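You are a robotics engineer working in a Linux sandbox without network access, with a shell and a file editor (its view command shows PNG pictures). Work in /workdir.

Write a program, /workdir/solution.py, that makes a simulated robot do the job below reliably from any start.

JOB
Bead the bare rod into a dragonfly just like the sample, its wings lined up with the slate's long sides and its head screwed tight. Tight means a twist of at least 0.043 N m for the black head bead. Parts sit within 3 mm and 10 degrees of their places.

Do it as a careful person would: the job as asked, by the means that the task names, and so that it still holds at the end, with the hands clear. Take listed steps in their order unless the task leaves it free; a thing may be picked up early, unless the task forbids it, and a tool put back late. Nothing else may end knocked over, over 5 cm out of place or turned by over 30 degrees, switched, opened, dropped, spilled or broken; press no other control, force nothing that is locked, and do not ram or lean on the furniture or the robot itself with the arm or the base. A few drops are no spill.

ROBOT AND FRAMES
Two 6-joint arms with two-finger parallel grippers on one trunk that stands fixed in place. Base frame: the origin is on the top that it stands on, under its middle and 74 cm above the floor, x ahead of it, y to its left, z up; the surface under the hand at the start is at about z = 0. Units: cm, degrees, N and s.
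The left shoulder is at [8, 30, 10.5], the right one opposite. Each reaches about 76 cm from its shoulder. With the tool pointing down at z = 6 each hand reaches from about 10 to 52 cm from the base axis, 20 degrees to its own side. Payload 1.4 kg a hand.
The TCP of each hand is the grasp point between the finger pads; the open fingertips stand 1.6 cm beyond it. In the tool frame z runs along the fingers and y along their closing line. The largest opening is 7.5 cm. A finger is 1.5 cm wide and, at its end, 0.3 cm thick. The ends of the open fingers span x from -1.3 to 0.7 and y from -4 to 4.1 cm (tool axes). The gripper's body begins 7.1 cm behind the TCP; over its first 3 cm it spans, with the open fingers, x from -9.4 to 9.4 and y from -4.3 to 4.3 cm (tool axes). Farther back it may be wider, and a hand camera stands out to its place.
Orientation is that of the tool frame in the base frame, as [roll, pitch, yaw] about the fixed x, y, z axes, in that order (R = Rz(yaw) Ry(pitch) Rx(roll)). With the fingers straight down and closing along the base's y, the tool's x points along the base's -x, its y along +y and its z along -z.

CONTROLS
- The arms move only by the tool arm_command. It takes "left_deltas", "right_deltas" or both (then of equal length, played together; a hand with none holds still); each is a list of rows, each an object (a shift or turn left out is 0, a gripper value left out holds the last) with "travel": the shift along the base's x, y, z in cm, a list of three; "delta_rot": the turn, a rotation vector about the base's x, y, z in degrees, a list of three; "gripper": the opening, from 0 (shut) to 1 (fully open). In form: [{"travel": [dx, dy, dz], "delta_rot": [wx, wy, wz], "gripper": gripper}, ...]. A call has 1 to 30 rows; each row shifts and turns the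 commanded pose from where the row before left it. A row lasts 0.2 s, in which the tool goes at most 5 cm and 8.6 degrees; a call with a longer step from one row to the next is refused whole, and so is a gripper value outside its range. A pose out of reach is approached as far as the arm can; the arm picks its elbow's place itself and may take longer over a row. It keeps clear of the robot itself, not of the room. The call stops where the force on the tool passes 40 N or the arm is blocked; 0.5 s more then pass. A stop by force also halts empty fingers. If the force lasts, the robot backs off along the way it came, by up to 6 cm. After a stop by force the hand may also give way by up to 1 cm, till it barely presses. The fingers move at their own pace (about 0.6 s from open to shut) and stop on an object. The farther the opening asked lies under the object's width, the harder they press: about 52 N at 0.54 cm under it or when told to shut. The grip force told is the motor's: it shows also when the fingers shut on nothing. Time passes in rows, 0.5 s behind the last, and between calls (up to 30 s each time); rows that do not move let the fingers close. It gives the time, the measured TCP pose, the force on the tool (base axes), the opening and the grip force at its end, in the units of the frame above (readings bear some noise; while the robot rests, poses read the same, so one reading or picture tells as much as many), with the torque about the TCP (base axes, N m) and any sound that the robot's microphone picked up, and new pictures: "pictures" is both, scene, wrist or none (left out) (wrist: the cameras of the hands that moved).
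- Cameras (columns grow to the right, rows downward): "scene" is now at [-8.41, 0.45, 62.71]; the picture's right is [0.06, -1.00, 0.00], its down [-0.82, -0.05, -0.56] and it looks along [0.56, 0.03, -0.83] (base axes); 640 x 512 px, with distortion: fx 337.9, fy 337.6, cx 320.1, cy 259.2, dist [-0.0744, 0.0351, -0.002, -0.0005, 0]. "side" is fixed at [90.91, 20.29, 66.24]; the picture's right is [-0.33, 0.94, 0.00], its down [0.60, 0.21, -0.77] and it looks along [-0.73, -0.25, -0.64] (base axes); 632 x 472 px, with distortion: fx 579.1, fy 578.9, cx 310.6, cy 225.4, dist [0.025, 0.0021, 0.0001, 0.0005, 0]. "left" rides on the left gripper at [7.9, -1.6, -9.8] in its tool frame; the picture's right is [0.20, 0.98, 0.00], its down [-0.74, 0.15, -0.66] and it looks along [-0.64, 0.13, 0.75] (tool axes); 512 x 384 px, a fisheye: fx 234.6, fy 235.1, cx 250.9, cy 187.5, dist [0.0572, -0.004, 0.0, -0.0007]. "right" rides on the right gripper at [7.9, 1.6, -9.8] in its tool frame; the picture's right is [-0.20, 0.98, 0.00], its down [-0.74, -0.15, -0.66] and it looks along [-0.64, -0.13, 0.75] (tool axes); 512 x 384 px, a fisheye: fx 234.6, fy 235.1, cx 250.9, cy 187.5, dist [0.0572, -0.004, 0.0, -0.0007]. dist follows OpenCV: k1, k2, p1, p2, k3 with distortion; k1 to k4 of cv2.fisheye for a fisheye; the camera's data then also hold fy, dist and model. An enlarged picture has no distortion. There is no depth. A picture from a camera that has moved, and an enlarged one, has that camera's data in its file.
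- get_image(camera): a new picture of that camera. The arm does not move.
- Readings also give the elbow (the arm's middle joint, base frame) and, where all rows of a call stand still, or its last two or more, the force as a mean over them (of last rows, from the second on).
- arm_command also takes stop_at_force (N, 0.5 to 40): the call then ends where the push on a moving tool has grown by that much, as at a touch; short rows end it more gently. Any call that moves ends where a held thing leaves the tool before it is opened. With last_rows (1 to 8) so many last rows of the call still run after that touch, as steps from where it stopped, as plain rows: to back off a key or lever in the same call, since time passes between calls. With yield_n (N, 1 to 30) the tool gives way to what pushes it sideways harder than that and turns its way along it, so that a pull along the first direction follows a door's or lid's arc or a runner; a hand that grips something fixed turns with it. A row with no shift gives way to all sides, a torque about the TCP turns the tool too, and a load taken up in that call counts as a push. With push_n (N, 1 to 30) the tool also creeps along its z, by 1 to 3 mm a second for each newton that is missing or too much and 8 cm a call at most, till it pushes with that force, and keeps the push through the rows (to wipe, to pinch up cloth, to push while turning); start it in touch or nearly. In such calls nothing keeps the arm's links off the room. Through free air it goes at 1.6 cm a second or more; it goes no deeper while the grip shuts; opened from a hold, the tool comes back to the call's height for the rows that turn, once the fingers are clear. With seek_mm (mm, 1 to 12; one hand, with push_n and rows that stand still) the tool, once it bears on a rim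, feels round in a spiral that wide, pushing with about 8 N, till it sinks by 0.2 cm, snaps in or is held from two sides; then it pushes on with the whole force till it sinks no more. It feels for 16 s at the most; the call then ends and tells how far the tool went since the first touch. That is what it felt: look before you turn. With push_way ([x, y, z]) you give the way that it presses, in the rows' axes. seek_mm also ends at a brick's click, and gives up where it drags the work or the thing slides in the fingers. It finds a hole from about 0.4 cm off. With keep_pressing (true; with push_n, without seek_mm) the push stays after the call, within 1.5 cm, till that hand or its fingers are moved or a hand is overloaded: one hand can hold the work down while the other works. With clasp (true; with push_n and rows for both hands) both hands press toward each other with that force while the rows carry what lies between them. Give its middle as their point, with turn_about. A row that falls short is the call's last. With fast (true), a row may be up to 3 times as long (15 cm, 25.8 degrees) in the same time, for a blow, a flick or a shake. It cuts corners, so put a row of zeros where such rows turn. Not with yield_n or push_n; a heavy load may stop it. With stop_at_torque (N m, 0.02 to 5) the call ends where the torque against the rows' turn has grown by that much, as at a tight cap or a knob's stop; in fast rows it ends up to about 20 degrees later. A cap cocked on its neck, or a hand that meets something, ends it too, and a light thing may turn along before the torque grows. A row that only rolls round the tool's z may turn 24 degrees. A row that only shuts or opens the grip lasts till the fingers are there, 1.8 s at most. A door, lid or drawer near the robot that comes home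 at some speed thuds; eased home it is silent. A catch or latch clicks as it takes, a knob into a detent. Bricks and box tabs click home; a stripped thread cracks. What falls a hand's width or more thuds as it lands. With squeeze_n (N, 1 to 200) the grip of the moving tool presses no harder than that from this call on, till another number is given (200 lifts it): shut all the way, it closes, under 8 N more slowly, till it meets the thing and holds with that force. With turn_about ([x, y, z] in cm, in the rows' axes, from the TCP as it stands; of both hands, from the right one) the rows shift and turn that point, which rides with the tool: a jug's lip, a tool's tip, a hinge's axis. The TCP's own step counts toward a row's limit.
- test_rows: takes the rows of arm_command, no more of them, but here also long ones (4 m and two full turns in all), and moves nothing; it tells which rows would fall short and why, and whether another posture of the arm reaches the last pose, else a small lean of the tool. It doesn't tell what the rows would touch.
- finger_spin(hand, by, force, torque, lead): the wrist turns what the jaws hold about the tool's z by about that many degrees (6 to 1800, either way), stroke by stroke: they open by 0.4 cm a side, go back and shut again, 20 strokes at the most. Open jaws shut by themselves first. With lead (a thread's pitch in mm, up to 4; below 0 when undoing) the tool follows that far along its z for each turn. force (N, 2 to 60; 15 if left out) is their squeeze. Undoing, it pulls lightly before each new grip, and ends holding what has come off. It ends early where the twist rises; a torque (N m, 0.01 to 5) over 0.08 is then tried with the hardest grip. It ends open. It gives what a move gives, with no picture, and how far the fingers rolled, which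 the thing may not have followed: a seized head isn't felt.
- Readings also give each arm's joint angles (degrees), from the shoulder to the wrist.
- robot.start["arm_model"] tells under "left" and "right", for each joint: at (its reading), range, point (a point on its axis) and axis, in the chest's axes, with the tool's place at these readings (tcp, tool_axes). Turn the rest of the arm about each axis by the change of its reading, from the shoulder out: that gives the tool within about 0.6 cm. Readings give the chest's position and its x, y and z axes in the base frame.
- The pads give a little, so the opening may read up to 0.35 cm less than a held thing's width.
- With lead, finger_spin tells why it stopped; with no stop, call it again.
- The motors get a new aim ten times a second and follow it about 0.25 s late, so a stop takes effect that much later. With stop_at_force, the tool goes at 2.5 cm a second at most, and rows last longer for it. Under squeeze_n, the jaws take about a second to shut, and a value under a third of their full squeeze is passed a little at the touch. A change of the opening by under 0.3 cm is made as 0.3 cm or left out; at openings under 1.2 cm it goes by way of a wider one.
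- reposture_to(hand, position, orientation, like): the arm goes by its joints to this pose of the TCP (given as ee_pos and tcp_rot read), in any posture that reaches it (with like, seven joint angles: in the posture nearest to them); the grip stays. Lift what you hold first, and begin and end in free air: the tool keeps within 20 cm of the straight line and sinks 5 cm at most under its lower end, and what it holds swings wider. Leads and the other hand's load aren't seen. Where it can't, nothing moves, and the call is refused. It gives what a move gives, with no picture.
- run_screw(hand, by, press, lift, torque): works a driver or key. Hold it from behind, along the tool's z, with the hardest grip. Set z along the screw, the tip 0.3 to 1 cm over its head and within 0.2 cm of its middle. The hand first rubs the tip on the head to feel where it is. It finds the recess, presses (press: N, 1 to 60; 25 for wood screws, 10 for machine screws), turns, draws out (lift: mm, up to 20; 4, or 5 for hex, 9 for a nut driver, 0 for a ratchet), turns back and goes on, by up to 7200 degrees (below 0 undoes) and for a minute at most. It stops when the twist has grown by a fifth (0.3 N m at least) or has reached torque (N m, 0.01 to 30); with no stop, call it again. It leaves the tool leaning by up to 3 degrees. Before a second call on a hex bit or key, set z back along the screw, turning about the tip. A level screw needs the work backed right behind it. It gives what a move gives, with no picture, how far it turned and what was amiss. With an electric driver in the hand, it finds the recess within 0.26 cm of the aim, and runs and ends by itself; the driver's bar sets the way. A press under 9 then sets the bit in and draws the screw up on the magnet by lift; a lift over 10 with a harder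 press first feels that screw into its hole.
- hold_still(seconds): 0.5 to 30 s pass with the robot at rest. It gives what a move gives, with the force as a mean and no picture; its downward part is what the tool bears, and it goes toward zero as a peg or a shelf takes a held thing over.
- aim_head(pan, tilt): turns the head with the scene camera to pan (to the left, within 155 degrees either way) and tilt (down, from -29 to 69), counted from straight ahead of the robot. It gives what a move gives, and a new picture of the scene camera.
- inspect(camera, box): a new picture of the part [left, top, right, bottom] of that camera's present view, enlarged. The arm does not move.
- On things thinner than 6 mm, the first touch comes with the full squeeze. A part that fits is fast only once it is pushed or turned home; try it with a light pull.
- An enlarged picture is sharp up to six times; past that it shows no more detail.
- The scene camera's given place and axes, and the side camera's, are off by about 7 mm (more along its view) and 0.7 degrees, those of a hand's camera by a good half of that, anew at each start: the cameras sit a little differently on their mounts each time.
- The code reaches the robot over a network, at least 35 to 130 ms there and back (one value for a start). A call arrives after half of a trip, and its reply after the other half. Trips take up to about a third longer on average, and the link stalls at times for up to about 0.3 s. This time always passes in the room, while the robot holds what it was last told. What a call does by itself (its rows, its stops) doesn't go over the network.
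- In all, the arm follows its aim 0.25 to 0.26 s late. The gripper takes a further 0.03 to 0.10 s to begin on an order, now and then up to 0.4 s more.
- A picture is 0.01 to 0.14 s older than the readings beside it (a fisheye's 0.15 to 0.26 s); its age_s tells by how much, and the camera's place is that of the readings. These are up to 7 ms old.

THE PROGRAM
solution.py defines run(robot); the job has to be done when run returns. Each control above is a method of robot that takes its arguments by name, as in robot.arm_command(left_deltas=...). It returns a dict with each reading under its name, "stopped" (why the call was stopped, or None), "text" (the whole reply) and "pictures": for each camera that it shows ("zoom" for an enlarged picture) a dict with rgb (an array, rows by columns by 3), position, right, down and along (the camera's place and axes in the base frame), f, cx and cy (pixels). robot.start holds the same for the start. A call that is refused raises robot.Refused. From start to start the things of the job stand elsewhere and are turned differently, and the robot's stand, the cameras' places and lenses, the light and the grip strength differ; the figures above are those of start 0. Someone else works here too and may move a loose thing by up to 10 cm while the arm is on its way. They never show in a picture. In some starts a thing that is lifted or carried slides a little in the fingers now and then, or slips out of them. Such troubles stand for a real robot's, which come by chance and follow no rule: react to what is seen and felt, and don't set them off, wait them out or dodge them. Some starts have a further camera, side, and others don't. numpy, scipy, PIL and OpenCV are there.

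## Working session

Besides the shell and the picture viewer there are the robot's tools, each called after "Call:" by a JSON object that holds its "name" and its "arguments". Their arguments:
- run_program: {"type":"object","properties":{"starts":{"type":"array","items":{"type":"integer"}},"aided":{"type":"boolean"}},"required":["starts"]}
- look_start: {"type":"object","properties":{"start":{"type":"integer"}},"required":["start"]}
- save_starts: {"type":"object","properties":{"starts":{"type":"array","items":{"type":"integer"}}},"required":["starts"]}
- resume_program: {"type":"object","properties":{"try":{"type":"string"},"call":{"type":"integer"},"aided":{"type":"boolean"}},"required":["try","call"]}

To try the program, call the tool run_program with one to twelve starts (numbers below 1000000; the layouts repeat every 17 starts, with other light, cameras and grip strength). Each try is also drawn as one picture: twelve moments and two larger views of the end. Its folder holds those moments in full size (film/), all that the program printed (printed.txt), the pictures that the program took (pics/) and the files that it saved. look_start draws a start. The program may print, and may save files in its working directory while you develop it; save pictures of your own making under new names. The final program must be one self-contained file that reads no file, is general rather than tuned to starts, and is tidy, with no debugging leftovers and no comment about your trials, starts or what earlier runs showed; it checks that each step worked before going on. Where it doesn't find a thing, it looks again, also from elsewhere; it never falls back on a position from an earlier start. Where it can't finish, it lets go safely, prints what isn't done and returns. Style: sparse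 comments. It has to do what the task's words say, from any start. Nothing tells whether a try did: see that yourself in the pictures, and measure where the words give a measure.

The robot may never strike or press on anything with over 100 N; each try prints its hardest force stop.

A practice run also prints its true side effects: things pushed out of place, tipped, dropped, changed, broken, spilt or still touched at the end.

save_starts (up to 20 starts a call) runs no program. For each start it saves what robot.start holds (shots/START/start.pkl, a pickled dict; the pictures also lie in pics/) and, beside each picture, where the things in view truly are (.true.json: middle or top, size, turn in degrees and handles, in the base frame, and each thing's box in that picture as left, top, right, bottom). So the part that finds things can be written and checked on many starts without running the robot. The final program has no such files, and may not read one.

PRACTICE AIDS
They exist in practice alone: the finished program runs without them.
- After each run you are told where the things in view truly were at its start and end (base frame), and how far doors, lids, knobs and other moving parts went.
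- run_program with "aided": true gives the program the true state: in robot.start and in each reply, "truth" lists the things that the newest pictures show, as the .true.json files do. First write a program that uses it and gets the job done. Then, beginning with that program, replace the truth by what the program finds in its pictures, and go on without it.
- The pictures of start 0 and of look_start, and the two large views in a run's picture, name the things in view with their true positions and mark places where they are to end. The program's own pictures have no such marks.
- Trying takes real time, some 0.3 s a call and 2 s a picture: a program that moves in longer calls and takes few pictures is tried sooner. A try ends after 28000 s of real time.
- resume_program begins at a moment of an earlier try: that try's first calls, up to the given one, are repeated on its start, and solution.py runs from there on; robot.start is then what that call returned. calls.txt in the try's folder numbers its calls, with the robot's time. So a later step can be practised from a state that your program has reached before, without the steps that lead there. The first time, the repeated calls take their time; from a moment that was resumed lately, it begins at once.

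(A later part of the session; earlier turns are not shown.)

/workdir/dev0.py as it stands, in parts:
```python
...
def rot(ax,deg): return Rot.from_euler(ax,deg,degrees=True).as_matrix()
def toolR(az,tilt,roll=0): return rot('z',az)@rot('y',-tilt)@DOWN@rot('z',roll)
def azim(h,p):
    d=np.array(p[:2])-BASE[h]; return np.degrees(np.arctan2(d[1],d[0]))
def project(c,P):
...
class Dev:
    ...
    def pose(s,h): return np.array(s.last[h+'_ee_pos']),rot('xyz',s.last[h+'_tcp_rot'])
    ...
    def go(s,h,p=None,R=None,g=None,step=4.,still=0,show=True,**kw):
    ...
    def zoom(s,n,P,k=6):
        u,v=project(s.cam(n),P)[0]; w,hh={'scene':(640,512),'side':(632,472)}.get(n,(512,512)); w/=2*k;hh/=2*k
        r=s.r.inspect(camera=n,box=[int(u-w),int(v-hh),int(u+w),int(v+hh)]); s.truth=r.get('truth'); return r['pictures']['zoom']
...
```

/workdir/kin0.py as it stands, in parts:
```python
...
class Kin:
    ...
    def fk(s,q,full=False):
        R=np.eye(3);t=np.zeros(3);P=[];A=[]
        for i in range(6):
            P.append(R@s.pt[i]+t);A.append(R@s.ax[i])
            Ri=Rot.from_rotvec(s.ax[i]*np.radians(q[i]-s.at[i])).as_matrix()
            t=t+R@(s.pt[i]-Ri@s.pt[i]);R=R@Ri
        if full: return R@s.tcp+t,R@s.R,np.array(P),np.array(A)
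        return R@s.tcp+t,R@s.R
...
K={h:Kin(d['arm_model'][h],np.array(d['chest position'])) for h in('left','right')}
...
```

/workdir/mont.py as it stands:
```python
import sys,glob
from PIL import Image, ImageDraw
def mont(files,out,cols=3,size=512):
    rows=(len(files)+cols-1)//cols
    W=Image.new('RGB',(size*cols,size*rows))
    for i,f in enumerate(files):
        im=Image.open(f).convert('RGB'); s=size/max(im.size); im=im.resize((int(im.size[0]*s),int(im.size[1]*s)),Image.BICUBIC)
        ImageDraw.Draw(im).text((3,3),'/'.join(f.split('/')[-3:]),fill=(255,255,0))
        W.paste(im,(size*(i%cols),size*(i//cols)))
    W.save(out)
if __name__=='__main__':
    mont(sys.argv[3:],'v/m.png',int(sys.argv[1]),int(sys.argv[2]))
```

View /workdir/v/m.png

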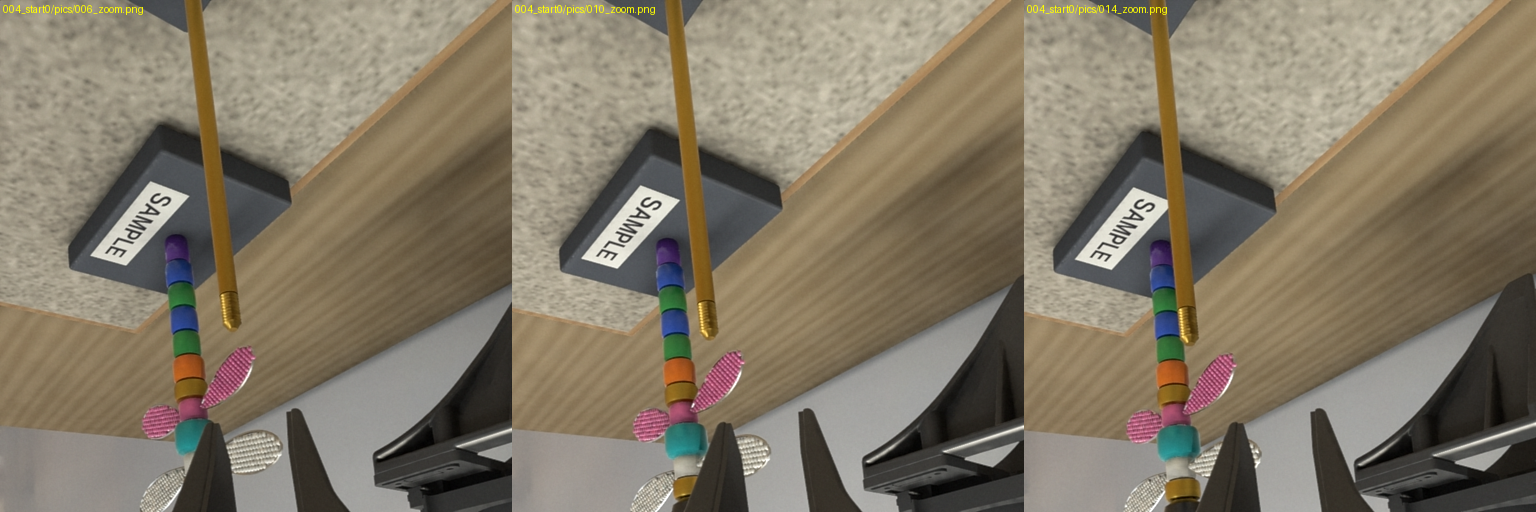

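```bash
cd /workdir; cat > plot.py <<'EOF'
import numpy as np, cv2
COL=[(200,0,0),(0,0,220),(0,150,0),(0,140,255),(160,0,160),(0,0,0),(150,150,0)]
def panel(series,title='',w=600,h=300,line=True):
    im=np.full((h,w,3),255,np.uint8)
    series=[(np.arange(len(s)),np.array(s)) if not isinstance(s,tuple) else (np.array(s[0]),np.array(s[1])) for s in series]
    X=np.concatenate([s[0] for s in series]);Y=np.concatenate([s[1] for s in series])
    x0,x1,y0,y1=np.nanmin(X),np.nanmax(X)+1e-9,np.nanmin(Y),np.nanmax(Y)+1e-9
    f=lambda x,y:(int(45+(x-x0)/(x1-x0)*(w-55)),int(h-20-(y-y0)/(y1-y0)*(h-40)))
    for y in np.linspace(y0,y1,5):
        cv2.line(im,f(x0,y),f(x1,y),(225,225,225));cv2.putText(im,f'{y:.2f}',(0,f(x0,y)[1]),0,.35,(0,0,0))
    for x in np.linspace(x0,x1,6): cv2.putText(im,f'{x:.2f}',(f(x,y0)[0]-15,h-4),0,.35,(0,0,0))
    if y0<0<y1: cv2.line(im,f(x0,0),f(x1,0),(120,120,120))
    for (xs,ys),c in zip(series,COL*5):
        p=[f(x,y) for x,y in zip(xs,ys) if np.isfinite(y)]
        for a in p: cv2.circle(im,a,2,c,-1)
        if line:
            for a,b in zip(p,p[1:]): cv2.line(im,a,b,c,1,cv2.LINE_AA)
    cv2.putText(im,title,(60,12),0,.45,(0,0,0));return im
def save(panels,cols=2,out='v/p.png'):
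    panels=list(panels)
    while len(panels)%cols: panels.append(np.full_like(panels[0],255))
    cv2.imwrite(out,np.vstack([np.hstack(panels[i:i+cols]) for i in range(0,len(panels),cols)]))
EOF
cat > an1.py <<'EOF'
import pickle,numpy as np
from dev0 import *
from kin0 import K
import plot
k=K['right']
o=pickle.load(open('runs/004_start0/out.pkl','rb'))
L=pickle.load(open('runs/004_start0/log.pkl','rb'))[3:]
E=np.array([x[2]-x[1] for x in o]);T=[]
for x,l in zip(o,L):
    p,R,P,A=k.fk(x[2],True)
    T.append(np.cross(A,p-P)@np.array(l['F'])/100+A@np.array(l['T']))
T=np.array(T)
ps=[]
for j in range(6):
    a=np.polyfit(np.radians(E[:,j]),T[:,j],1);print(j,a)
    kp=80 if j<3 else 10
    ps.append(plot.panel([E[:,j],np.degrees(T[:,j]/kp),np.array([x[2][j]-o[-1][1][j] for x in o])],f'j{j+1} err, tau/kp, q',900,300))
plot.save(ps)
print(np.diff([l['t'] for l in L]))
EOF
python3 an1.py
```

```text
0 [32.672 -0.025]
1 [-1.319  0.061]
2 [68.684  0.002]
3 [-28.466  -0.061]
4 [3.508 0.019]
5 [ 4.244 -0.004]
[0.8 0.8 0.9 0.8 0.8 0.7 0.9 0.7 0.8 0.8 0.8 0.8 0.8 0.8 0.7 0.9 0.7 0.8 0.8 0.8 0.7 0.9 0.8 0.7 0.9 0.7 0.8 0.8 0.9 0.7 0.8 0.8 1.  0.7 1.  0.7 0.8
 0.8 0.8 0.8 0.8 0.7 0.8 0.8 0.8 0.8 0.8 0.8 0.8 0.8 0.7 0.8 0.8 0.8 0.8 0.8 0.8 0.9 0.8 0.9 0.9 0.8 0.8 0.8 0.8 0.9 0.9 0.8 0.8 0.8 0.8 1.  0.8 0.7
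 0.9 0.8 0.8 0.8 0.8 0.7 0.9 0.7 0.8 0.8 0.9 0.8 0.8 0.8 0.8 0.7 0.9 0.7 0.8 0.8 0.8 0.7 0.9 0.8 0.8 0.8 0.8 0.7 0.9 0.7 0.8 1.1 0.8 0.7 0.9 0.8 0.8
 0.8 1.  0.8 0.8 0.8 0.7 0.8 0.9 0.7 0.8 0.8 0.8 0.9 0.8 0.8 0.8 0.8 0.8 0.7 0.9 0.7 0.8 0.8 0.8 0.8 0.8 0.7 0.9 0.8 0.8 0.8 0.8 0.8 0.8 0.7 0.9 0.7
 0.8 0.8 0.8 0.7 0.8 1.  0.8 0.8 0.8 0.8 0.8 0.8 0.7 0.9 0.7 1.  0.8 0.8 0.8]
```

View /workdir/v/p.png

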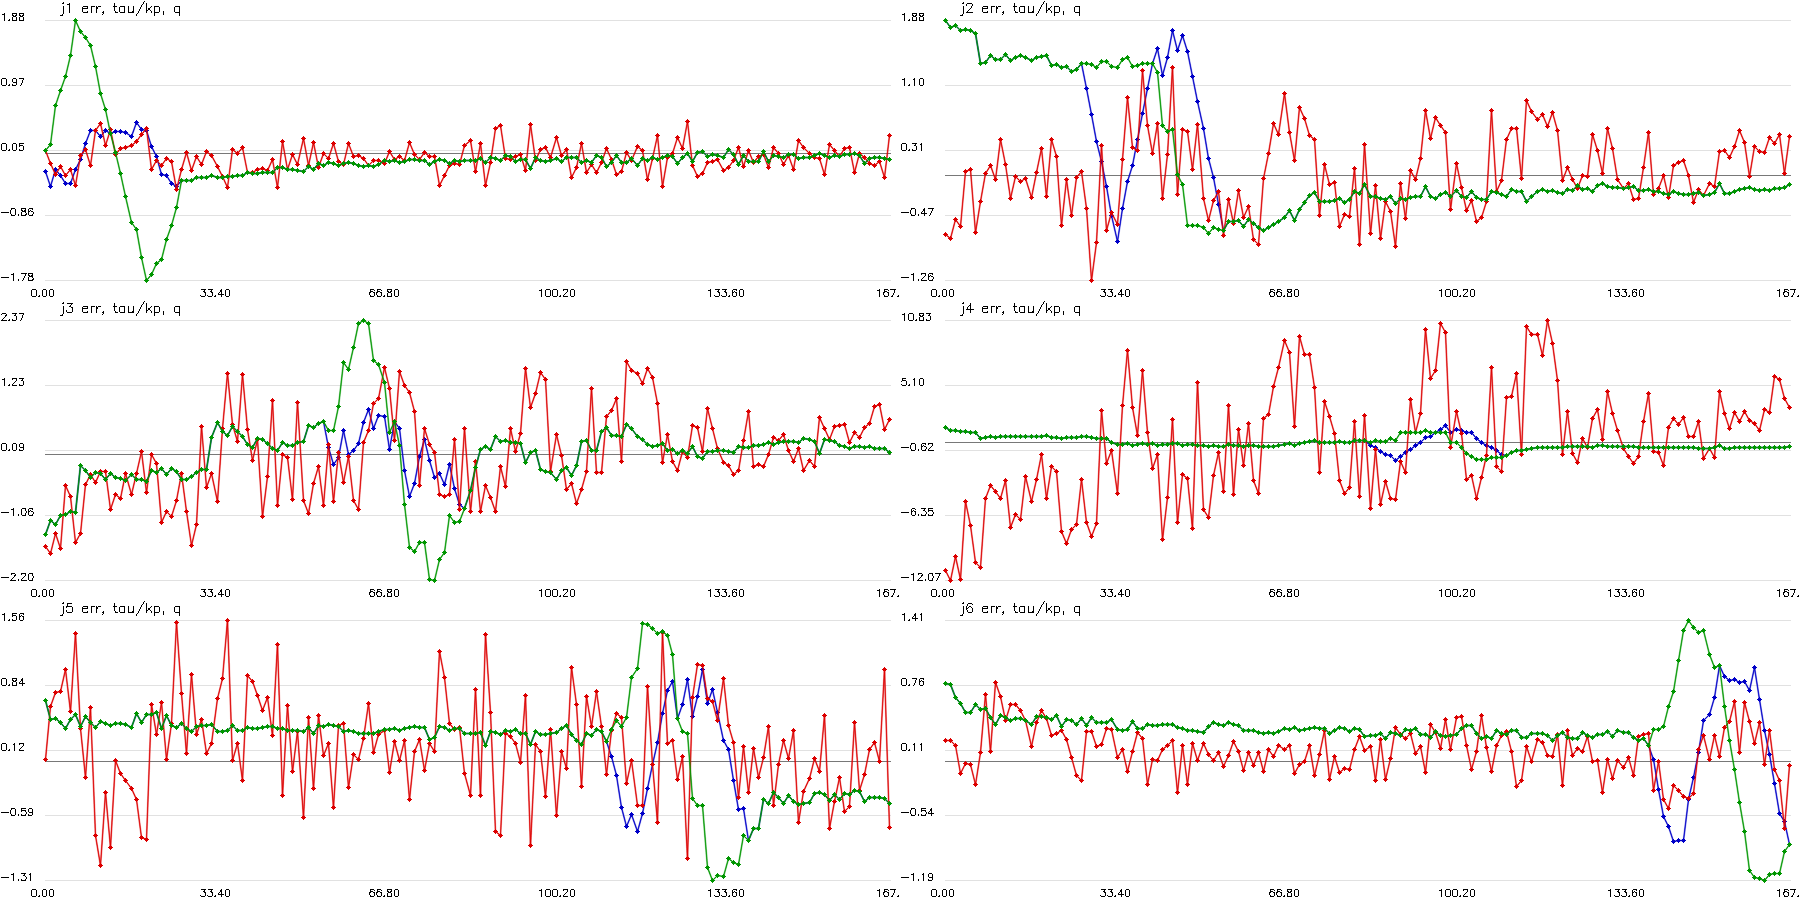

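```bash
cd /workdir; cat > an2.py <<'EOF'
import pickle,numpy as np,cv2
from dev0 import *
import plot
o=[x for x in pickle.load(open('runs/004_start0/out.pkl','rb')) if x[5] is not None]
def track(im,T):
    r=cv2.matchTemplate(im,T,cv2.TM_SQDIFF);_,_,(x,y),_=cv2.minMaxLoc(r);return np.array([x,y],float)
im0=o[0][5]['rgb']
T1=im0[292:331,221:241];T2=im0[190:250,110:170]
tip=np.array([37.5,5.5,18]);lab=np.array([54,13,2.8])
e1=np.array([track(x[5]['rgb'],T1)+[11,38]-project(x[5],tip)[0] for x in o])
e2=np.array([track(x[5]['rgb'],T2)+[30,30]-project(x[5],lab)[0] for x in o])
f=o[0][5]['f'];print(f,e1[0]/f*14,e2[0]/f*57)
e1=(e1-e1[0])/f*140;e2=(e2-e2[0])/f*57.3
plot.save([plot.panel([e1[:,0],e1[:,1]],'tip resid mm',900),plot.panel([e2[:,0],e2[:,1]],'label resid deg',900)],1)
EOF
python3 an2.py
cat > solution.py <<'EOF'
import sys,os; sys.path.insert(0,'/workdir')
from dev0 import *
def run(robot):
    cwd=os.getcwd(); os.chdir('/workdir'); from kin0 import K; os.chdir(cwd)
    np.set_printoptions(precision=2)
    d=Dev(robot); tip=np.array([37.5,5.5,18])
    h='right';k=K[h]
    az=azim(h,tip);R=toolR(az,38)
    d.go(h,[36,-26,23],toolR(0,38),g=1.5)
    d.go(h,tip+[0,0,7],R)
    d.go(h,tip+[0,0,6],R,step=1)
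    for i in range(5):
        r=robot.hold_still(seconds=1);print(r['time_s'],r[h+'_ee_pos'],r[h+'_wrist_force'],r[h+'_joint angles'])
    for i in range(5): d.go(h,still=4)
    q0,_=k.ik(*d.cmd[h],d.q(h))
    def path(qs):
        rows=[];p0,R0=d.cmd[h]
        for q in qs:
            p,R=k.fk(q);rows.append({'travel':list(p-p0),'delta_rot':list(Rot.from_matrix(R@R0.T).as_rotvec(degrees=True))});p0,R0=p,R
        t=d.last['time_s']
        d.last=robot.arm_command(right_deltas=rows);d.cmd[h]=(p0,R0)
        qm,_=k.ik(*d.pose(h),d.q(h))
        print('  t',round(d.last['time_s']-t,1),'perr',rot('z',-az)@(d.pose(h)[0]-p0),'qerr',qm-qs[-1],d.last[h+'_wrist_force'],d.last['stopped'] or '')
    rng=np.random.default_rng(0)
    dl=np.array([.4,1.5,1.3,1.3,.8,.8])
    sg=np.array([1,1,-1,1,1,1])
    def tgt():
        return k.ik(tip+[0,0,6]+rng.uniform(-.3,.3,3),R,q0)[0]
    print('dither fast')
    for i in range(8):
        q=tgt();path([q+sg*dl*a*(-1)**n for n,a in enumerate(np.linspace(2,.6,14))]+[q])
    print('dither slow')
    for i in range(8):
        q=tgt();path([q+sg*dl*a*(-1)**n for n,a in enumerate(np.linspace(1.5,.5,10)) for _ in(0,1)]+[q])
    print('approach')
    for i in range(8):
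        q=tgt();b=-np.array([1,1,1,-1,1,1])*(2*dl+.7);path([q+b,q+b,q+b*.66,q+b*.33,q])
    d.save()
EOF
```

```text
642.1 [-0.21  0.97] [0.16 1.18]
```

View /workdir/v/p.png

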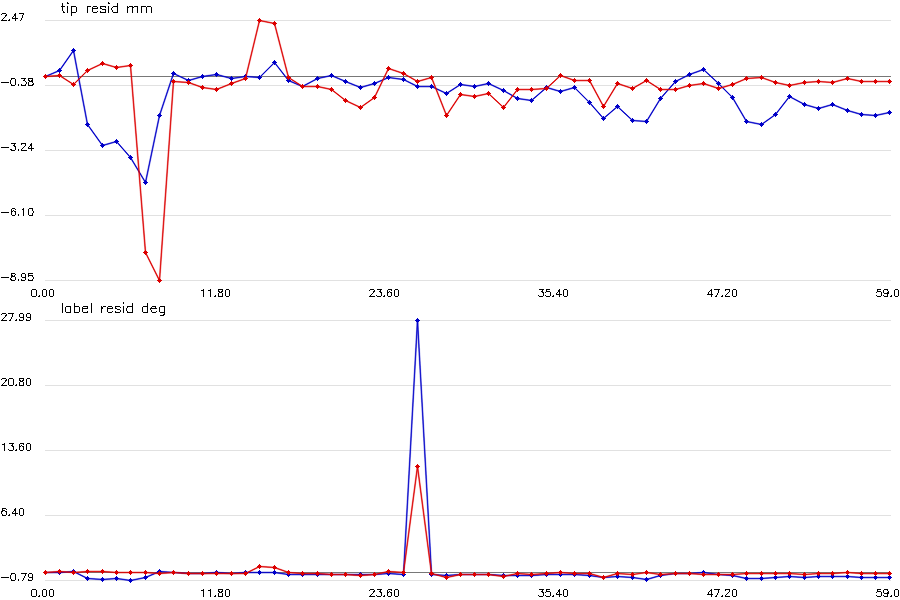

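Call:
{"name": "run_program", "arguments": {"starts": [0], "aided": true}}

```text
start 0: the program ran to its end; ended at 100 s after 37 calls; force stops 0; side effects: none; picture: runs/005_start0/film.png
truly, at the start (base frame, cm): slate rod stand middle [37.5, 5.5, 9.5], turned 0.0 degrees; purple bead middle [34.8, 16.5, 1.8], turned -140.0 degrees; blue bead middle [30.2, 15.1, 1.7], turned 86.0 degrees; green bead middle [15.2, -8.9, 0.7], turned 28.0 degrees; blue bead middle [20.8, -9.1, 0.7], turned -78.0 degrees; green bead middle [30.1, -5.1, 1.7], turned 141.0 degrees; orange bead middle [28.3, 9.4, 1.7], turned -74.0 degrees; gold spacer bead middle [30.6, 23.4, 0.5], turned 61.0 degrees; pink wing pair middle [20.5, 10.5, 2.4], turned 0.0 degrees; large teal bead middle [11.3, 6.5, 1.8], turned 95.0 degrees; white wing pair middle [20.5, 16.0, 3.5], turned 0.0 degrees; gold spacer bead middle [57.0, -9.4, 0.5], turned -136.0 degrees; black head bead middle [49.8, -7.9, 2.0], turned 129.0 degrees; sample dragonfly middle [54.0, 15.5, 10.2], turned 0.0 degrees; cream bead board middle [37.5, 6.5, 1.5], turned 0.0 degrees; yellow bead middle [54.0, 4.0, 1.7], turned 0.0 degrees
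truly, at the end (base frame, cm): slate rod stand middle [37.5, 5.5, 9.5], turned 0.0 degrees; purple bead middle [34.8, 16.5, 1.8], turned -140.0 degrees; blue bead middle [30.2, 15.1, 1.7], turned 86.0 degrees; green bead middle [15.2, -8.9, 0.7], turned 28.0 degrees; blue bead middle [20.8, -9.1, 0.7], turned -78.0 degrees; green bead middle [30.1, -5.1, 1.7], turned 141.0 degrees; orange bead middle [28.3, 9.4, 1.7], turned -74.0 degrees; gold spacer bead middle [30.6, 23.4, 0.5], turned 61.0 degrees; pink wing pair middle [20.5, 10.5, 2.4], turned 0.0 degrees; large teal bead middle [11.3, 6.5, 1.8], turned 95.0 degrees; white wing pair middle [20.5, 16.0, 3.5], turned 0.0 degrees; gold spacer bead middle [57.0, -9.4, 0.5], turned -136.0 degrees; black head bead middle [49.8, -7.9, 2.0], turned 129.0 degrees; sample dragonfly middle [54.0, 15.5, 10.2], turned 0.0 degrees; cream bead board middle [37.5, 6.5, 1.5], turned 0.0 degrees; red bead middle [22.0, -1.5, 1.7], turned 0.0 degrees
  0.6] F [3.4, 4.2, 3.9] [-0.08, 0.06, -0.06] w 1.47 0.2  
r cmd [37.5  5.5 24. ] err [ 0.21  0.05 -0.64] [-1.35  0.89 -0.9 ] q [48.5 28.4 48.1 67.2 90.7  0.6] F [3.0, 3.7, 3.3] [-0.07, 0.06, -0.05] w 1.47 0.0  
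dither fast
  t 3.5 perr [ 0.14 -0.04 -0.41] qerr [ 0.07  0.84 -0.57  0.43  0.37  0.22] [1.3, 2.5, 0.5] 
  t 3.6 perr [-0.05 -0.19 -0.23] qerr [-0.23 -0.07  0.53 -0.17 -0.01 -0.01] [-3.0, -1.7, -3.1] 
  t 3.6 perr [ 0.   -0.05 -0.28] qerr [-0.03 -0.13  0.81 -0.47  0.12  0.15] [2.2, 2.6, 2.7] 
  t 3.7 perr [ 0.01 -0.04 -0.39] qerr [-0.02  0.33  0.19  0.08  0.12  0.15] [3.2, 4.2, 4.0] 
  t 3.6 perr [ 0.13  0.   -0.34] qerr [ 0.04  0.33  0.21 -0.24  0.16  0.2 ] [1.8, 3.5, 2.7] 
  t 3.6 perr [ 0.09 -0.06 -0.36] qerr [-0.02  0.3   0.27 -0.17  0.13 -0.08] [2.8, 2.9, 2.8] 
  t 3.5 perr [ 0.08  0.01 -0.63] qerr [0.05 0.66 0.15 0.1  0.14 0.06] [3.0, 4.1, 3.2] 
  t 3.6 perr [ 0.02 -0.06 -0.4 ] qerr [-0.04  0.49 -0.08  0.29  0.08 -0.01] [3.0, 3.7, 4.6] 
dither slow
  t 4.8 perr [ 0.08 -0.04 -0.09] qerr [-0.03  0.42 -0.52  0.3   0.03 -0.09] [-3.2, -4.0, -4.0] 
  t 4.7 perr [ 0.13 -0.03 -0.1 ] qerr [-0.02  0.44 -0.47  0.13  0.06  0.07] [-3.3, -2.2, -3.3] 
  t 4.8 perr [ 0.09 -0.03 -0.44] qerr [-0.05  0.49  0.07  0.04 -0.08 -0.11] [-0.7, -1.1, -2.8] 
  t 4.8 perr [ 0.18 -0.03 -0.47] qerr [-0.06  0.92 -0.57  0.35 -0.09 -0.11] [-0.6, -0.7, -1.1] 
  t 4.7 perr [0.07 0.02 0.04] qerr [-0.03  0.31 -0.58  0.27 -0.15  0.07] [-1.8, -1.8, -1.9] 
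  t 4.8 perr [ 0.02 -0.01 -0.08] qerr [-0.    0.4  -0.54  0.44  0.07  0.09] [1.8, 2.8, 2.1] 
  t 4.8 perr [ 0.01  0.03 -0.06] qerr [ 0.09  0.23 -0.28  0.25  0.16  0.08] [-1.0, -1.8, -2.2] 
  t 4.8 perr [ 0.1  -0.03  0.04] qerr [-0.04  0.54 -0.97  0.53 -0.01 -0.02] [-0.8, -0.4, -0.5] 
approach
  t 1.6 perr [-0.49 -0.11  0.87] qerr [-0.3  -0.54 -1.27  1.51 -0.73 -0.93] [0.3, -0.4, 2.4] 
  t 1.6 perr [-0.46  0.06  1.02] qerr [-0.06 -0.87 -0.95  1.12 -0.59 -0.74] [-0.5, -0.3, 1.7] 
  t 1.6 perr [-0.26 -0.11  0.58] qerr [-0.33 -0.03 -1.38  1.32 -0.79 -0.88] [1.3, -0.1, 2.7] 
  t 1.6 perr [-0.4  -0.16  0.99] qerr [-0.44 -0.57 -1.36  1.34 -0.88 -0.72] [0.1, 0.3, 1.2] 
  t 1.6 perr [-0.53 -0.09  1.08] qerr [-0.32 -0.69 -1.46  1.65 -0.76 -0.71] [0.5, -1.0, 1.5] 
  t 1.5 perr [-0.53 -0.15  0.98] qerr [-0.46 -0.79 -1.07  1.37 -1.04 -1.05] [0.4, -1.6, 1.3] 
  t 1.6 perr [-0.39 -0.1   0.94] qerr [-0.31 -0.58 -1.23  1.21 -0.78 -0.86] [0.5, 0.7, 2.6] 
  t 1.6 perr [-0.51 -0.07  0.82] qerr [-0.3  -0.83 -0.66  1.1  -0.81 -0.77] [-0.1, -0.9, 2.5]
```

```bash
cd /workdir; head -14 runs/005_start0/printed.txt
```

```text
r cmd [ 36. -26.  23.] err [-0.44  0.21  0.31] [0.23 0.8  1.18] q [  9.9 -14.6  97.3  60.3  95.    7. ] F [1.3, -0.1, 3.6] [0.0, 0.11, 0.07] w 1.47 0.0  
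r cmd [37.5  5.5 25. ] err [0.41 0.22 0.84] [ 1.11 -1.01 -1.22] q [48.4 28.8 42.5 69.1 90.8  0.9] F [-3.9, -4.1, -4.9] [0.05, -0.05, -0.09] w 1.47 0.0  
r cmd [37.5  5.5 24. ] err [ 0.06 -0.16 -0.81] [-2.02  1.49 -0.9 ] q [48.4 28.5 47.8 68.1 90.7  0.6] F [3.3, 5.0, 3.3] [-0.04, 0.03, -0.11] w 1.47 0.1  
6.2 [37.75, 5.57, 23.33] [4.2, 5.2, 4.9] [48.4, 28.5, 0.0, 47.9, 67.3, 90.7, 0.6]
7.7 [37.75, 5.57, 23.33] [4.7, 4.2, 4.3] [48.4, 28.5, 0.0, 47.9, 67.3, 90.7, 0.6]
9.3 [37.74, 5.56, 23.34] [4.0, 5.6, 4.8] [48.4, 28.5, 0.0, 48.0, 67.2, 90.7, 0.6]
10.8 [37.74, 5.56, 23.34] [3.4, 5.1, 3.5] [48.4, 28.4, 0.0, 48.0, 67.2, 90.7, 0.6]
12.4 [37.74, 5.56, 23.34] [4.4, 4.6, 3.7] [48.4, 28.4, 0.0, 48.0, 67.2, 90.7, 0.6]
r cmd [37.5  5.5 24. ] err [ 0.23  0.06 -0.65] [-1.42  0.96 -0.9 ] q [48.4 28.4 48.  67.2 90.7  0.6] F [3.7, 4.4, 3.6] [-0.04, 0.05, -0.08] w 1.47 0.1  
r cmd [37.5  5.5 24. ] err [ 0.23  0.05 -0.65] [-1.42  0.96 -0.9 ] q [48.4 28.4 48.  67.2 90.7  0.6] F [3.2, 5.6, 3.7] [-0.06, 0.06, -0.03] w 1.47 0.0  
r cmd [37.5  5.5 24. ] err [ 0.22  0.05 -0.65] [-1.42  0.96 -0.9 ] q [48.5 28.4 48.1 67.2 90.7  0.6] F [3.9, 5.1, 2.8] [-0.06, 0.05, -0.1] w 1.47 0.0  
r cmd [37.5  5.5 24. ] err [ 0.22  0.05 -0.64] [-1.42  0.96 -0.9 ] q [48.5 28.4 48.1 67.2 90.7  0.6] F [3.4, 4.2, 3.9] [-0.08, 0.06, -0.06] w 1.47 0.2  
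r cmd [37.5  5.5 24. ] err [ 0.21  0.05 -0.64] [-1.35  0.89 -0.9 ] q [48.5 28.4 48.1 67.2 90.7  0.6] F [3.0, 3.7, 3.3] [-0.07, 0.06, -0.05] w 1.47 0.0  
dither fast
```

```bash
cd /workdir; cat > solution.py <<'EOF'
import sys,os; sys.path.insert(0,'/workdir')
from dev0 import *
def run(robot):
    d=Dev(robot); tip=np.array([37.5,5.5,18]); t0=time.time()
    h='right'
    # fingertips at several openings
    for w in (7.5,3,1.5,0):
        d.go(h,g=w,still=4)
        p,R=d.pose(h)
        for y in ({-w/2,w/2} if w>4 else [0]): d.zoom(h,p+R@[0,y,0.6],5 if w>4 else 4)
    d.go(h,[36,-26,23],toolR(0,38),g=7.5)
    def look(h,P,az,tilt,back,up=0):
        u=np.array([np.cos(np.radians(az)),np.sin(np.radians(az)),0])
        d.go(h,np.array(P)-back*u+[0,0,up],toolR(az,tilt))
    look(h,tip,48,50,3,0.5)
    d.zoom(h,tip,6)
    d.go(h,[36,-16,23],toolR(20,45))
    look(h,[49.8,-7.9,2],27,45,3,6);look(h,[49.8,-7.9,2],27,45,3,1.8)
    d.zoom(h,[49.8,-7.9,2],6); robot.get_image(camera=h)
    look(h,[49.8,-7.9,2],27,45,3,8)
    look(h,[57,-9.4,.5],10,45,2,8);look(h,[57,-9.4,.5],10,45,2,4)
    d.zoom(h,[57,-9.4,.5],6)
    look(h,[57,-9.4,.5],10,45,2,10)
    d.go(h,[28,-10,22],toolR(90,50),g=0)
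    p,R=d.pose(h)
    d.zoom('scene',p+R@[0,0,-3],4);d.zoom('scene',p+R@[0,0,-10],2);d.zoom('side',p+R@[0,0,-10],2)
    h='left'
    d.go(h,[30,29,15],toolR(-50,40))
    look(h,[20.5,16,3],-90,40,4,10);look(h,[20.5,16,3],-90,40,4,2)
    d.zoom(h,[20.5,16,3],6);d.zoom(h,[20.5,16,3],2)
    look(h,[20.5,16,3],-90,40,4,10)
    look(h,[20.5,10.5,3],-90,35,1,10);look(h,[20.5,10.5,3],-90,35,1,5)
    d.zoom(h,[20.5,10.5,3],6);d.zoom(h,[20.5,10.5,3],2)
    look(h,[20.5,10.5,3],-90,35,1,15)
    d.go(h,[22,2,22],toolR(-40,50))
    d.zoom(h,p+R@[0,0,-1],6);d.zoom(h,p+R@[0,0,-5],2)
    print(time.time()-t0)
EOF
```

```text
(no output)
```

Call:
{"name": "run_program", "arguments": {"starts": [0], "aided": true}}

```text
start 0: the program crashed; ended at 22 s after 26 calls; force stops 0; side effects: none; picture: runs/006_start0/film.png
truly, at the start (base frame, cm): slate rod stand middle [37.5, 5.5, 9.5], turned 0.0 degrees; purple bead middle [34.8, 16.5, 1.8], turned -140.0 degrees; blue bead middle [30.2, 15.1, 1.7], turned 86.0 degrees; green bead middle [15.2, -8.9, 0.7], turned 28.0 degrees; blue bead middle [20.8, -9.1, 0.7], turned -78.0 degrees; green bead middle [30.1, -5.1, 1.7], turned 141.0 degrees; orange bead middle [28.3, 9.4, 1.7], turned -74.0 degrees; gold spacer bead middle [30.6, 23.4, 0.5], turned 61.0 degrees; pink wing pair middle [20.5, 10.5, 2.4], turned 0.0 degrees; large teal bead middle [11.3, 6.5, 1.8], turned 95.0 degrees; white wing pair middle [20.5, 16.0, 3.5], turned 0.0 degrees; gold spacer bead middle [57.0, -9.4, 0.5], turned -136.0 degrees; black head bead middle [49.8, -7.9, 2.0], turned 129.0 degrees; sample dragonfly middle [54.0, 15.5, 10.2], turned 0.0 degrees; cream bead board middle [37.5, 6.5, 1.5], turned 0.0 degrees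; yellow bead middle [54.0, 4.0, 1.7], turned 0.0 degrees
truly, at the end (base frame, cm): slate rod stand middle [37.5, 5.5, 9.5], turned 0.0 degrees; purple bead middle [34.8, 16.5, 1.8], turned -140.0 degrees; blue bead middle [30.2, 15.1, 1.7], turned 86.0 degrees; green bead middle [15.2, -8.9, 0.7], turned 28.0 degrees; blue bead middle [20.8, -9.1, 0.7], turned -78.0 degrees; green bead middle [30.1, -5.1, 1.7], turned 141.0 degrees; orange bead middle [28.3, 9.4, 1.7], turned -74.0 degrees; gold spacer bead middle [30.6, 23.4, 0.5], turned 61.0 degrees; pink wing pair middle [20.5, 10.5, 2.4], turned 0.0 degrees; large teal bead middle [11.3, 6.5, 1.8], turned 95.0 degrees; white wing pair middle [20.5, 16.0, 3.5], turned 0.0 degrees; gold spacer bead middle [57.0, -9.4, 0.5], turned -136.0 degrees; black head bead middle [49.8, -7.9, 2.0], turned 129.0 degrees; sample dragonfly middle [54.0, 15.5, 10.2], turned 0.0 degrees; red bead middle [22.0, -1.5, 1.7], turned 0.0 degrees; cream bead board middle [37.5, 6.5, 1.5], turned 0.0 degrees
0.01] w 0.0 39.9  
r cmd [ 36. -26.  23.] err [-0.05  0.04  0.09] [0.31 0.6  0.74] q [  9.4 -14.2  97.6  59.5  95.    7.1] F [2.2, -0.5, 3.0] [0.01, 0.11, 0.08] w 7.5 0.0  
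r cmd [35.49  3.27 18.5 ] err [-0.68 -1.03 -0.77] [-1.43  1.69 -1.7 ] q [ 48.6   2.5 100.7  29.   91.5   1.7] F [-2.4, -2.3, -2.5] [-0.09, 0.06, -0.06] w 7.5 0.0  
r cmd [ 36. -16.  23.] err [0.47 0.23 0.03] [ 0.28 -0.96  0.93] q [ 26.5 -14.9 102.8  46.3  94.1   3.9] F [1.8, -0.4, -1.0] [0.08, -0.05, 0.07] w 7.5 0.2  
r cmd [47.13 -9.26  8.  ] err [-1.27 -0.81 -1.14] [-1.61  3.22 -0.8 ] q [ 26.7  13.5 109.7  15.4  90.4   0.4] F [-4.7, -1.4, -2.4] [-0.04, 0.08, -0.08] w 7.5 0.2  
r cmd [47.13 -9.26  3.8 ] err [-0.4  -0.27  0.27] [-0.52  1.19 -0.53] q [ 26.7  16.7 113.7   5.9  90.1   0.2] F [-0.6, 1.1, 0.8] [-0.02, 0.05, -0.04] w 7.5 0.1  
r cmd [47.13 -9.26 10.  ] err [ 0.52  0.13 -0.26] [ 0.65 -1.13 -0.53] q [ 26.7  13.  106.2  14.5  90.1   0.2] F [0.0, -0.3, -1.3] [0.01, -0.04, -0.08] w 7.5 0.1  
r cmd [55.03 -9.75  8.5 ] err [-0.23  0.45  0.53] [ 0.5  -1.13  2.19] q [25.1 27.5 87.6 19.3 99.1  9.2] F [-4.8, -2.1, -2.3] [-0.01, -0.05, 0.1] w 7.5 0.1  
r cmd [55.03 -9.75  4.5 ] err [-0.57  0.13  0.59] [-0.47  0.93  1.02] q [25.1 30.4 91.3 15.2 99.9 10. ] F [0.2, 0.9, 1.1] [-0.01, 0.07, 0.03] w 7.5 0.0  
r cmd [55.03 -9.75 10.5 ] err [ 0.33  0.49 -1.02] [ 0.12 -0.28  1.07] q [25.  29.3 83.3 22.9 99.8 10. ] F [0.5, 0.4, -1.5] [0.01, -0.05, 0.05] w 7.5 0.0  
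r cmd [ 28. -10.  22.] err [ 0.89 -0.15 -0.63] [-0.79  0.47 -2.47] q [ 24.2 -11.3 101.9  62.3  47.3 -52.3] F [0.4, 0.9, -2.1] [-0.08, -0.09, -0.08] w 0.0 39.9  
Traceback (most recent call last):
  File "solution.py", line 26, in run
    d.zoom('scene',p+R@[0,0,-3],4);d.zoom('scene',p+R@[0,0,-10],2);d.zoom('side',p+R@[0,0,-10],2)
                                                                   ~~~~~~^^^^^^^^^^^^^^^^^^^^^^^^
  File "/workdir/dev0.py", line 58, in zoom
    r=s.r.inspect(camera=n,box=[int(u-w),int(v-hh),int(u+w),int(v+hh)]); s.truth=r.get('truth'); return r['pictures']['zoom']
Refused: -8 is not a number from 0 to 472
```

```bash
cd /workdir; P=runs/006_start0/pics; python3 mont.py 5 400 $P/*zoom.png
```

```text
(no output)
```

View /workdir/v/m.png

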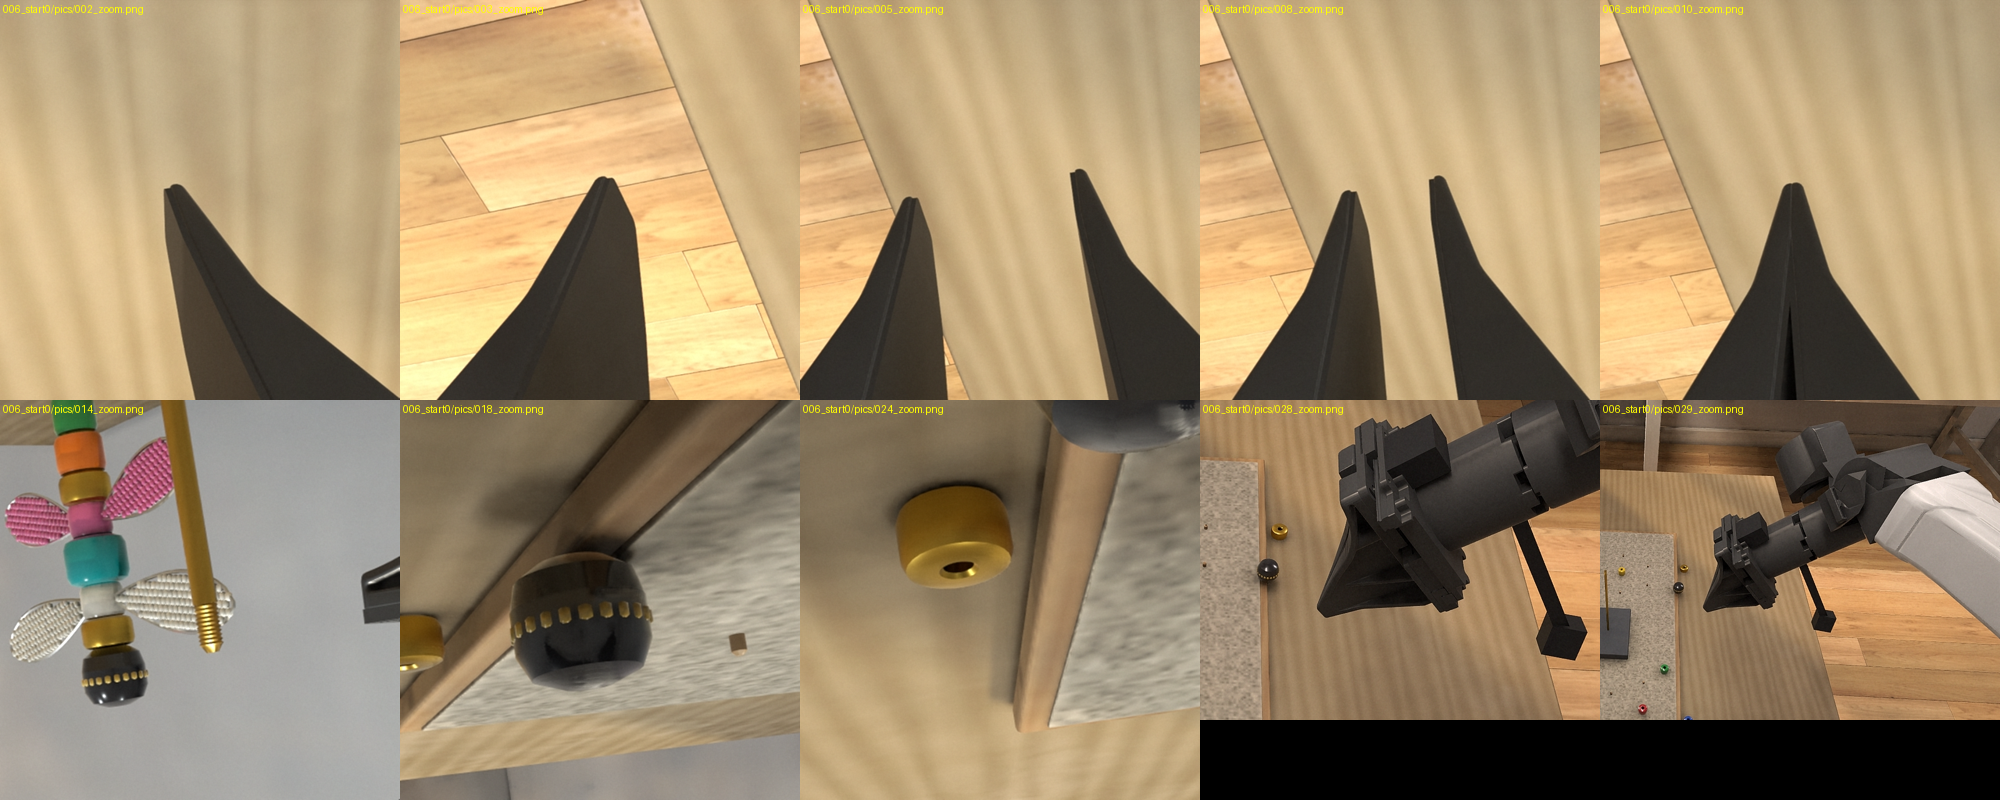

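```bash
cd /workdir; python3 - <<'EOF'
s=open('dev0.py').read()
s=s.replace("r=s.r.inspect(camera=n,box=[int(u-w),int(v-hh),int(u+w),int(v+hh)])","W,H={'scene':(640,512),'side':(632,472)}.get(n,(512,384));u=np.clip(u,w,W-w);v=np.clip(v,hh,H-hh)\n        r=s.r.inspect(camera=n,box=[int(u-w),int(v-hh),int(u+w),int(v+hh)])")
open('dev0.py','w').write(s)
s=open('solution.py').read()
a=s.index("    # fingertips");b=s.index("    d.go(h,[36,-26,23]");s=s[:a]+s[b:]
a=s.index("    look(h,tip,48");b=s.index("    d.go(h,[28,-10,22]");s=s[:a]+s[b:]
s=s.replace("    d.zoom('scene',p+R@[0,0,-3],4);d.zoom('scene',p+R@[0,0,-10],2);d.zoom('side',p+R@[0,0,-10],2)\n","")
s=s.replace("d.go(h,[28,-10,22],toolR(90,50),g=0)","d.go(h,[30,-10,22],toolR(50,50),g=0)")
s=s.replace("d.go(h,[22,2,22],toolR(-40,50))","d.go(h,[20,-2,22],toolR(-40,50))")
s=s.replace("d.zoom(h,p+R@[0,0,-5],2)","d.zoom(h,p+R@[0,0,-5],2);robot.get_image(camera=h)")
open('solution.py','w').write(s)
EOF
```

```text
(no output)
```

Call:
{"name": "run_program", "arguments": {"starts": [0], "aided": true}}

```text
start 0: the program ran to its end; ended at 15 s after 17 calls; force stops 0; side effects: none; picture: runs/007_start0/film.png
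truly, at the start (base frame, cm): slate rod stand middle [37.5, 5.5, 9.5], turned 0.0 degrees; purple bead middle [34.8, 16.5, 1.8], turned -140.0 degrees; blue bead middle [30.2, 15.1, 1.7], turned 86.0 degrees; green bead middle [15.2, -8.9, 0.7], turned 28.0 degrees; blue bead middle [20.8, -9.1, 0.7], turned -78.0 degrees; green bead middle [30.1, -5.1, 1.7], turned 141.0 degrees; orange bead middle [28.3, 9.4, 1.7], turned -74.0 degrees; gold spacer bead middle [30.6, 23.4, 0.5], turned 61.0 degrees; pink wing pair middle [20.5, 10.5, 2.4], turned 0.0 degrees; large teal bead middle [11.3, 6.5, 1.8], turned 95.0 degrees; white wing pair middle [20.5, 16.0, 3.5], turned 0.0 degrees; gold spacer bead middle [57.0, -9.4, 0.5], turned -136.0 degrees; black head bead middle [49.8, -7.9, 2.0], turned 129.0 degrees; sample dragonfly middle [54.0, 15.5, 10.2], turned 0.0 degrees; cream bead board middle [37.5, 6.5, 1.5], turned 0.0 degrees; yellow bead middle [54.0, 4.0, 1.7], turned 0.0 degrees
truly, at the end (base frame, cm): slate rod stand middle [37.5, 5.5, 9.5], turned 0.0 degrees; purple bead middle [34.8, 16.5, 1.8], turned -140.0 degrees; blue bead middle [30.2, 15.1, 1.7], turned 86.0 degrees; green bead middle [15.2, -8.9, 0.7], turned 28.0 degrees; blue bead middle [20.8, -9.1, 0.7], turned -78.0 degrees; green bead middle [30.1, -5.1, 1.7], turned 141.0 degrees; orange bead middle [28.3, 9.4, 1.7], turned -74.0 degrees; gold spacer bead middle [30.6, 23.4, 0.5], turned 61.0 degrees; pink wing pair middle [20.5, 10.5, 2.4], turned 0.0 degrees; large teal bead middle [11.3, 6.5, 1.8], turned 95.0 degrees; white wing pair middle [20.5, 16.0, 3.5], turned 0.0 degrees; gold spacer bead middle [57.0, -9.4, 0.5], turned -136.0 degrees; black head bead middle [49.8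, -7.9, 2.0], turned 129.0 degrees; red bead middle [22.0, -1.5, 1.7], turned 0.0 degrees; cream bead board middle [37.5, 6.5, 1.5], turned 0.0 degrees; yellow bead middle [54.0, 4.0, 1.7], turned 0.0 degrees
r cmd [ 36. -26.  23.] err [-0.52  0.22  0.21] [0.23 0.9  1.28] q [ 10.  -14.7  97.6  60.3  95.    7.1] F [1.2, -0.1, 3.3] [0.0, 0.1, 0.07] w 7.5 0.0  
r cmd [ 30. -10.  22.] err [-0.02 -0.29 -0.1 ] [-0.86  1.45 -1.89] q [ 35.3 -22.6 111.8  43.2  80.2  -8.2] F [2.2, 1.7, 2.7] [-0.07, 0.08, -0.1] w 0.0 40.0  
l cmd [30. 29. 15.] err [0.37 0.38 0.15] [1.08 0.74 2.23] q [-12.9 -21.4 119.1  60.7  57.1 -54.2] F [1.9, -0.5, 2.1] [0.05, -0.03, 0.04] w 7.5 0.1  
l cmd [20.5 20.  13. ] err [0.6  0.26 0.12] [ 0.6  -0.46  1.28] q [  9.9 -30.1 127.6  73.   51.6 -75.6] F [3.1, 0.6, 2.3] [0.07, -0.05, 0.05] w 7.5 0.1  
l cmd [20.5 20.   5. ] err [-0.73  0.43  0.08] [1.15 2.27 0.86] q [ 10.2 -29.5 145.5  57.4  51.6 -75.9] F [0.4, 1.6, 1.6] [0.04, 0.07, 0.04] w 7.5 0.0  
l cmd [20.5 20.  13. ] err [ 0.41  0.09 -0.49] [ 0.6  -0.62  0.21] q [ 10.6 -30.5 129.2  71.9  51.5 -76.2] F [0.5, 1.5, -2.2] [0.0, -0.07, -0.03] w 7.5 0.1  
l cmd [20.5 11.5 13. ] err [-0.82  0.29 -0.49] [ 0.32  1.23 -2.36] q [ 40.9 -25.1 126.4  56.1  62.8 -45.5] F [-1.1, 1.8, -2.8] [0.04, 0.03, -0.05] w 7.5 0.0  
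l cmd [20.5 11.5  8. ] err [-0.51  0.33  0.13] [ 0.6   1.07 -0.54] q [ 40.9 -24.5 136.   45.3  63.9 -43.8] F [0.7, 1.2, 2.7] [0.03, 0.08, -0.03] w 7.5 0.1  
l cmd [20.5 11.5 18. ] err [ 0.5  -0.5  -0.05] [-1.94 -1.99 -0.63] q [ 40.8 -24.  114.4  62.5  63.8 -44.1] F [-1.8, 1.2, -2.3] [-0.05, -0.09, -0.03] w 7.5 0.1  
l cmd [20. -2. 22.] err [-0.47  0.23 -0.58] [ 1.62  0.83 -2.94] q [ 75.7 -12.2 104.8  44.2 114.3  22.8] F [1.2, 4.6, -3.4] [0.05, 0.05, -0.09] w 7.5 0.1  
43.34642839431763
```

```bash
cd /workdir; P=runs/007_start0/pics; python3 mont.py 4 500 $P/*zoom.png $(ls $P/*left.png | tail -1)
```

```text
(no output)
```

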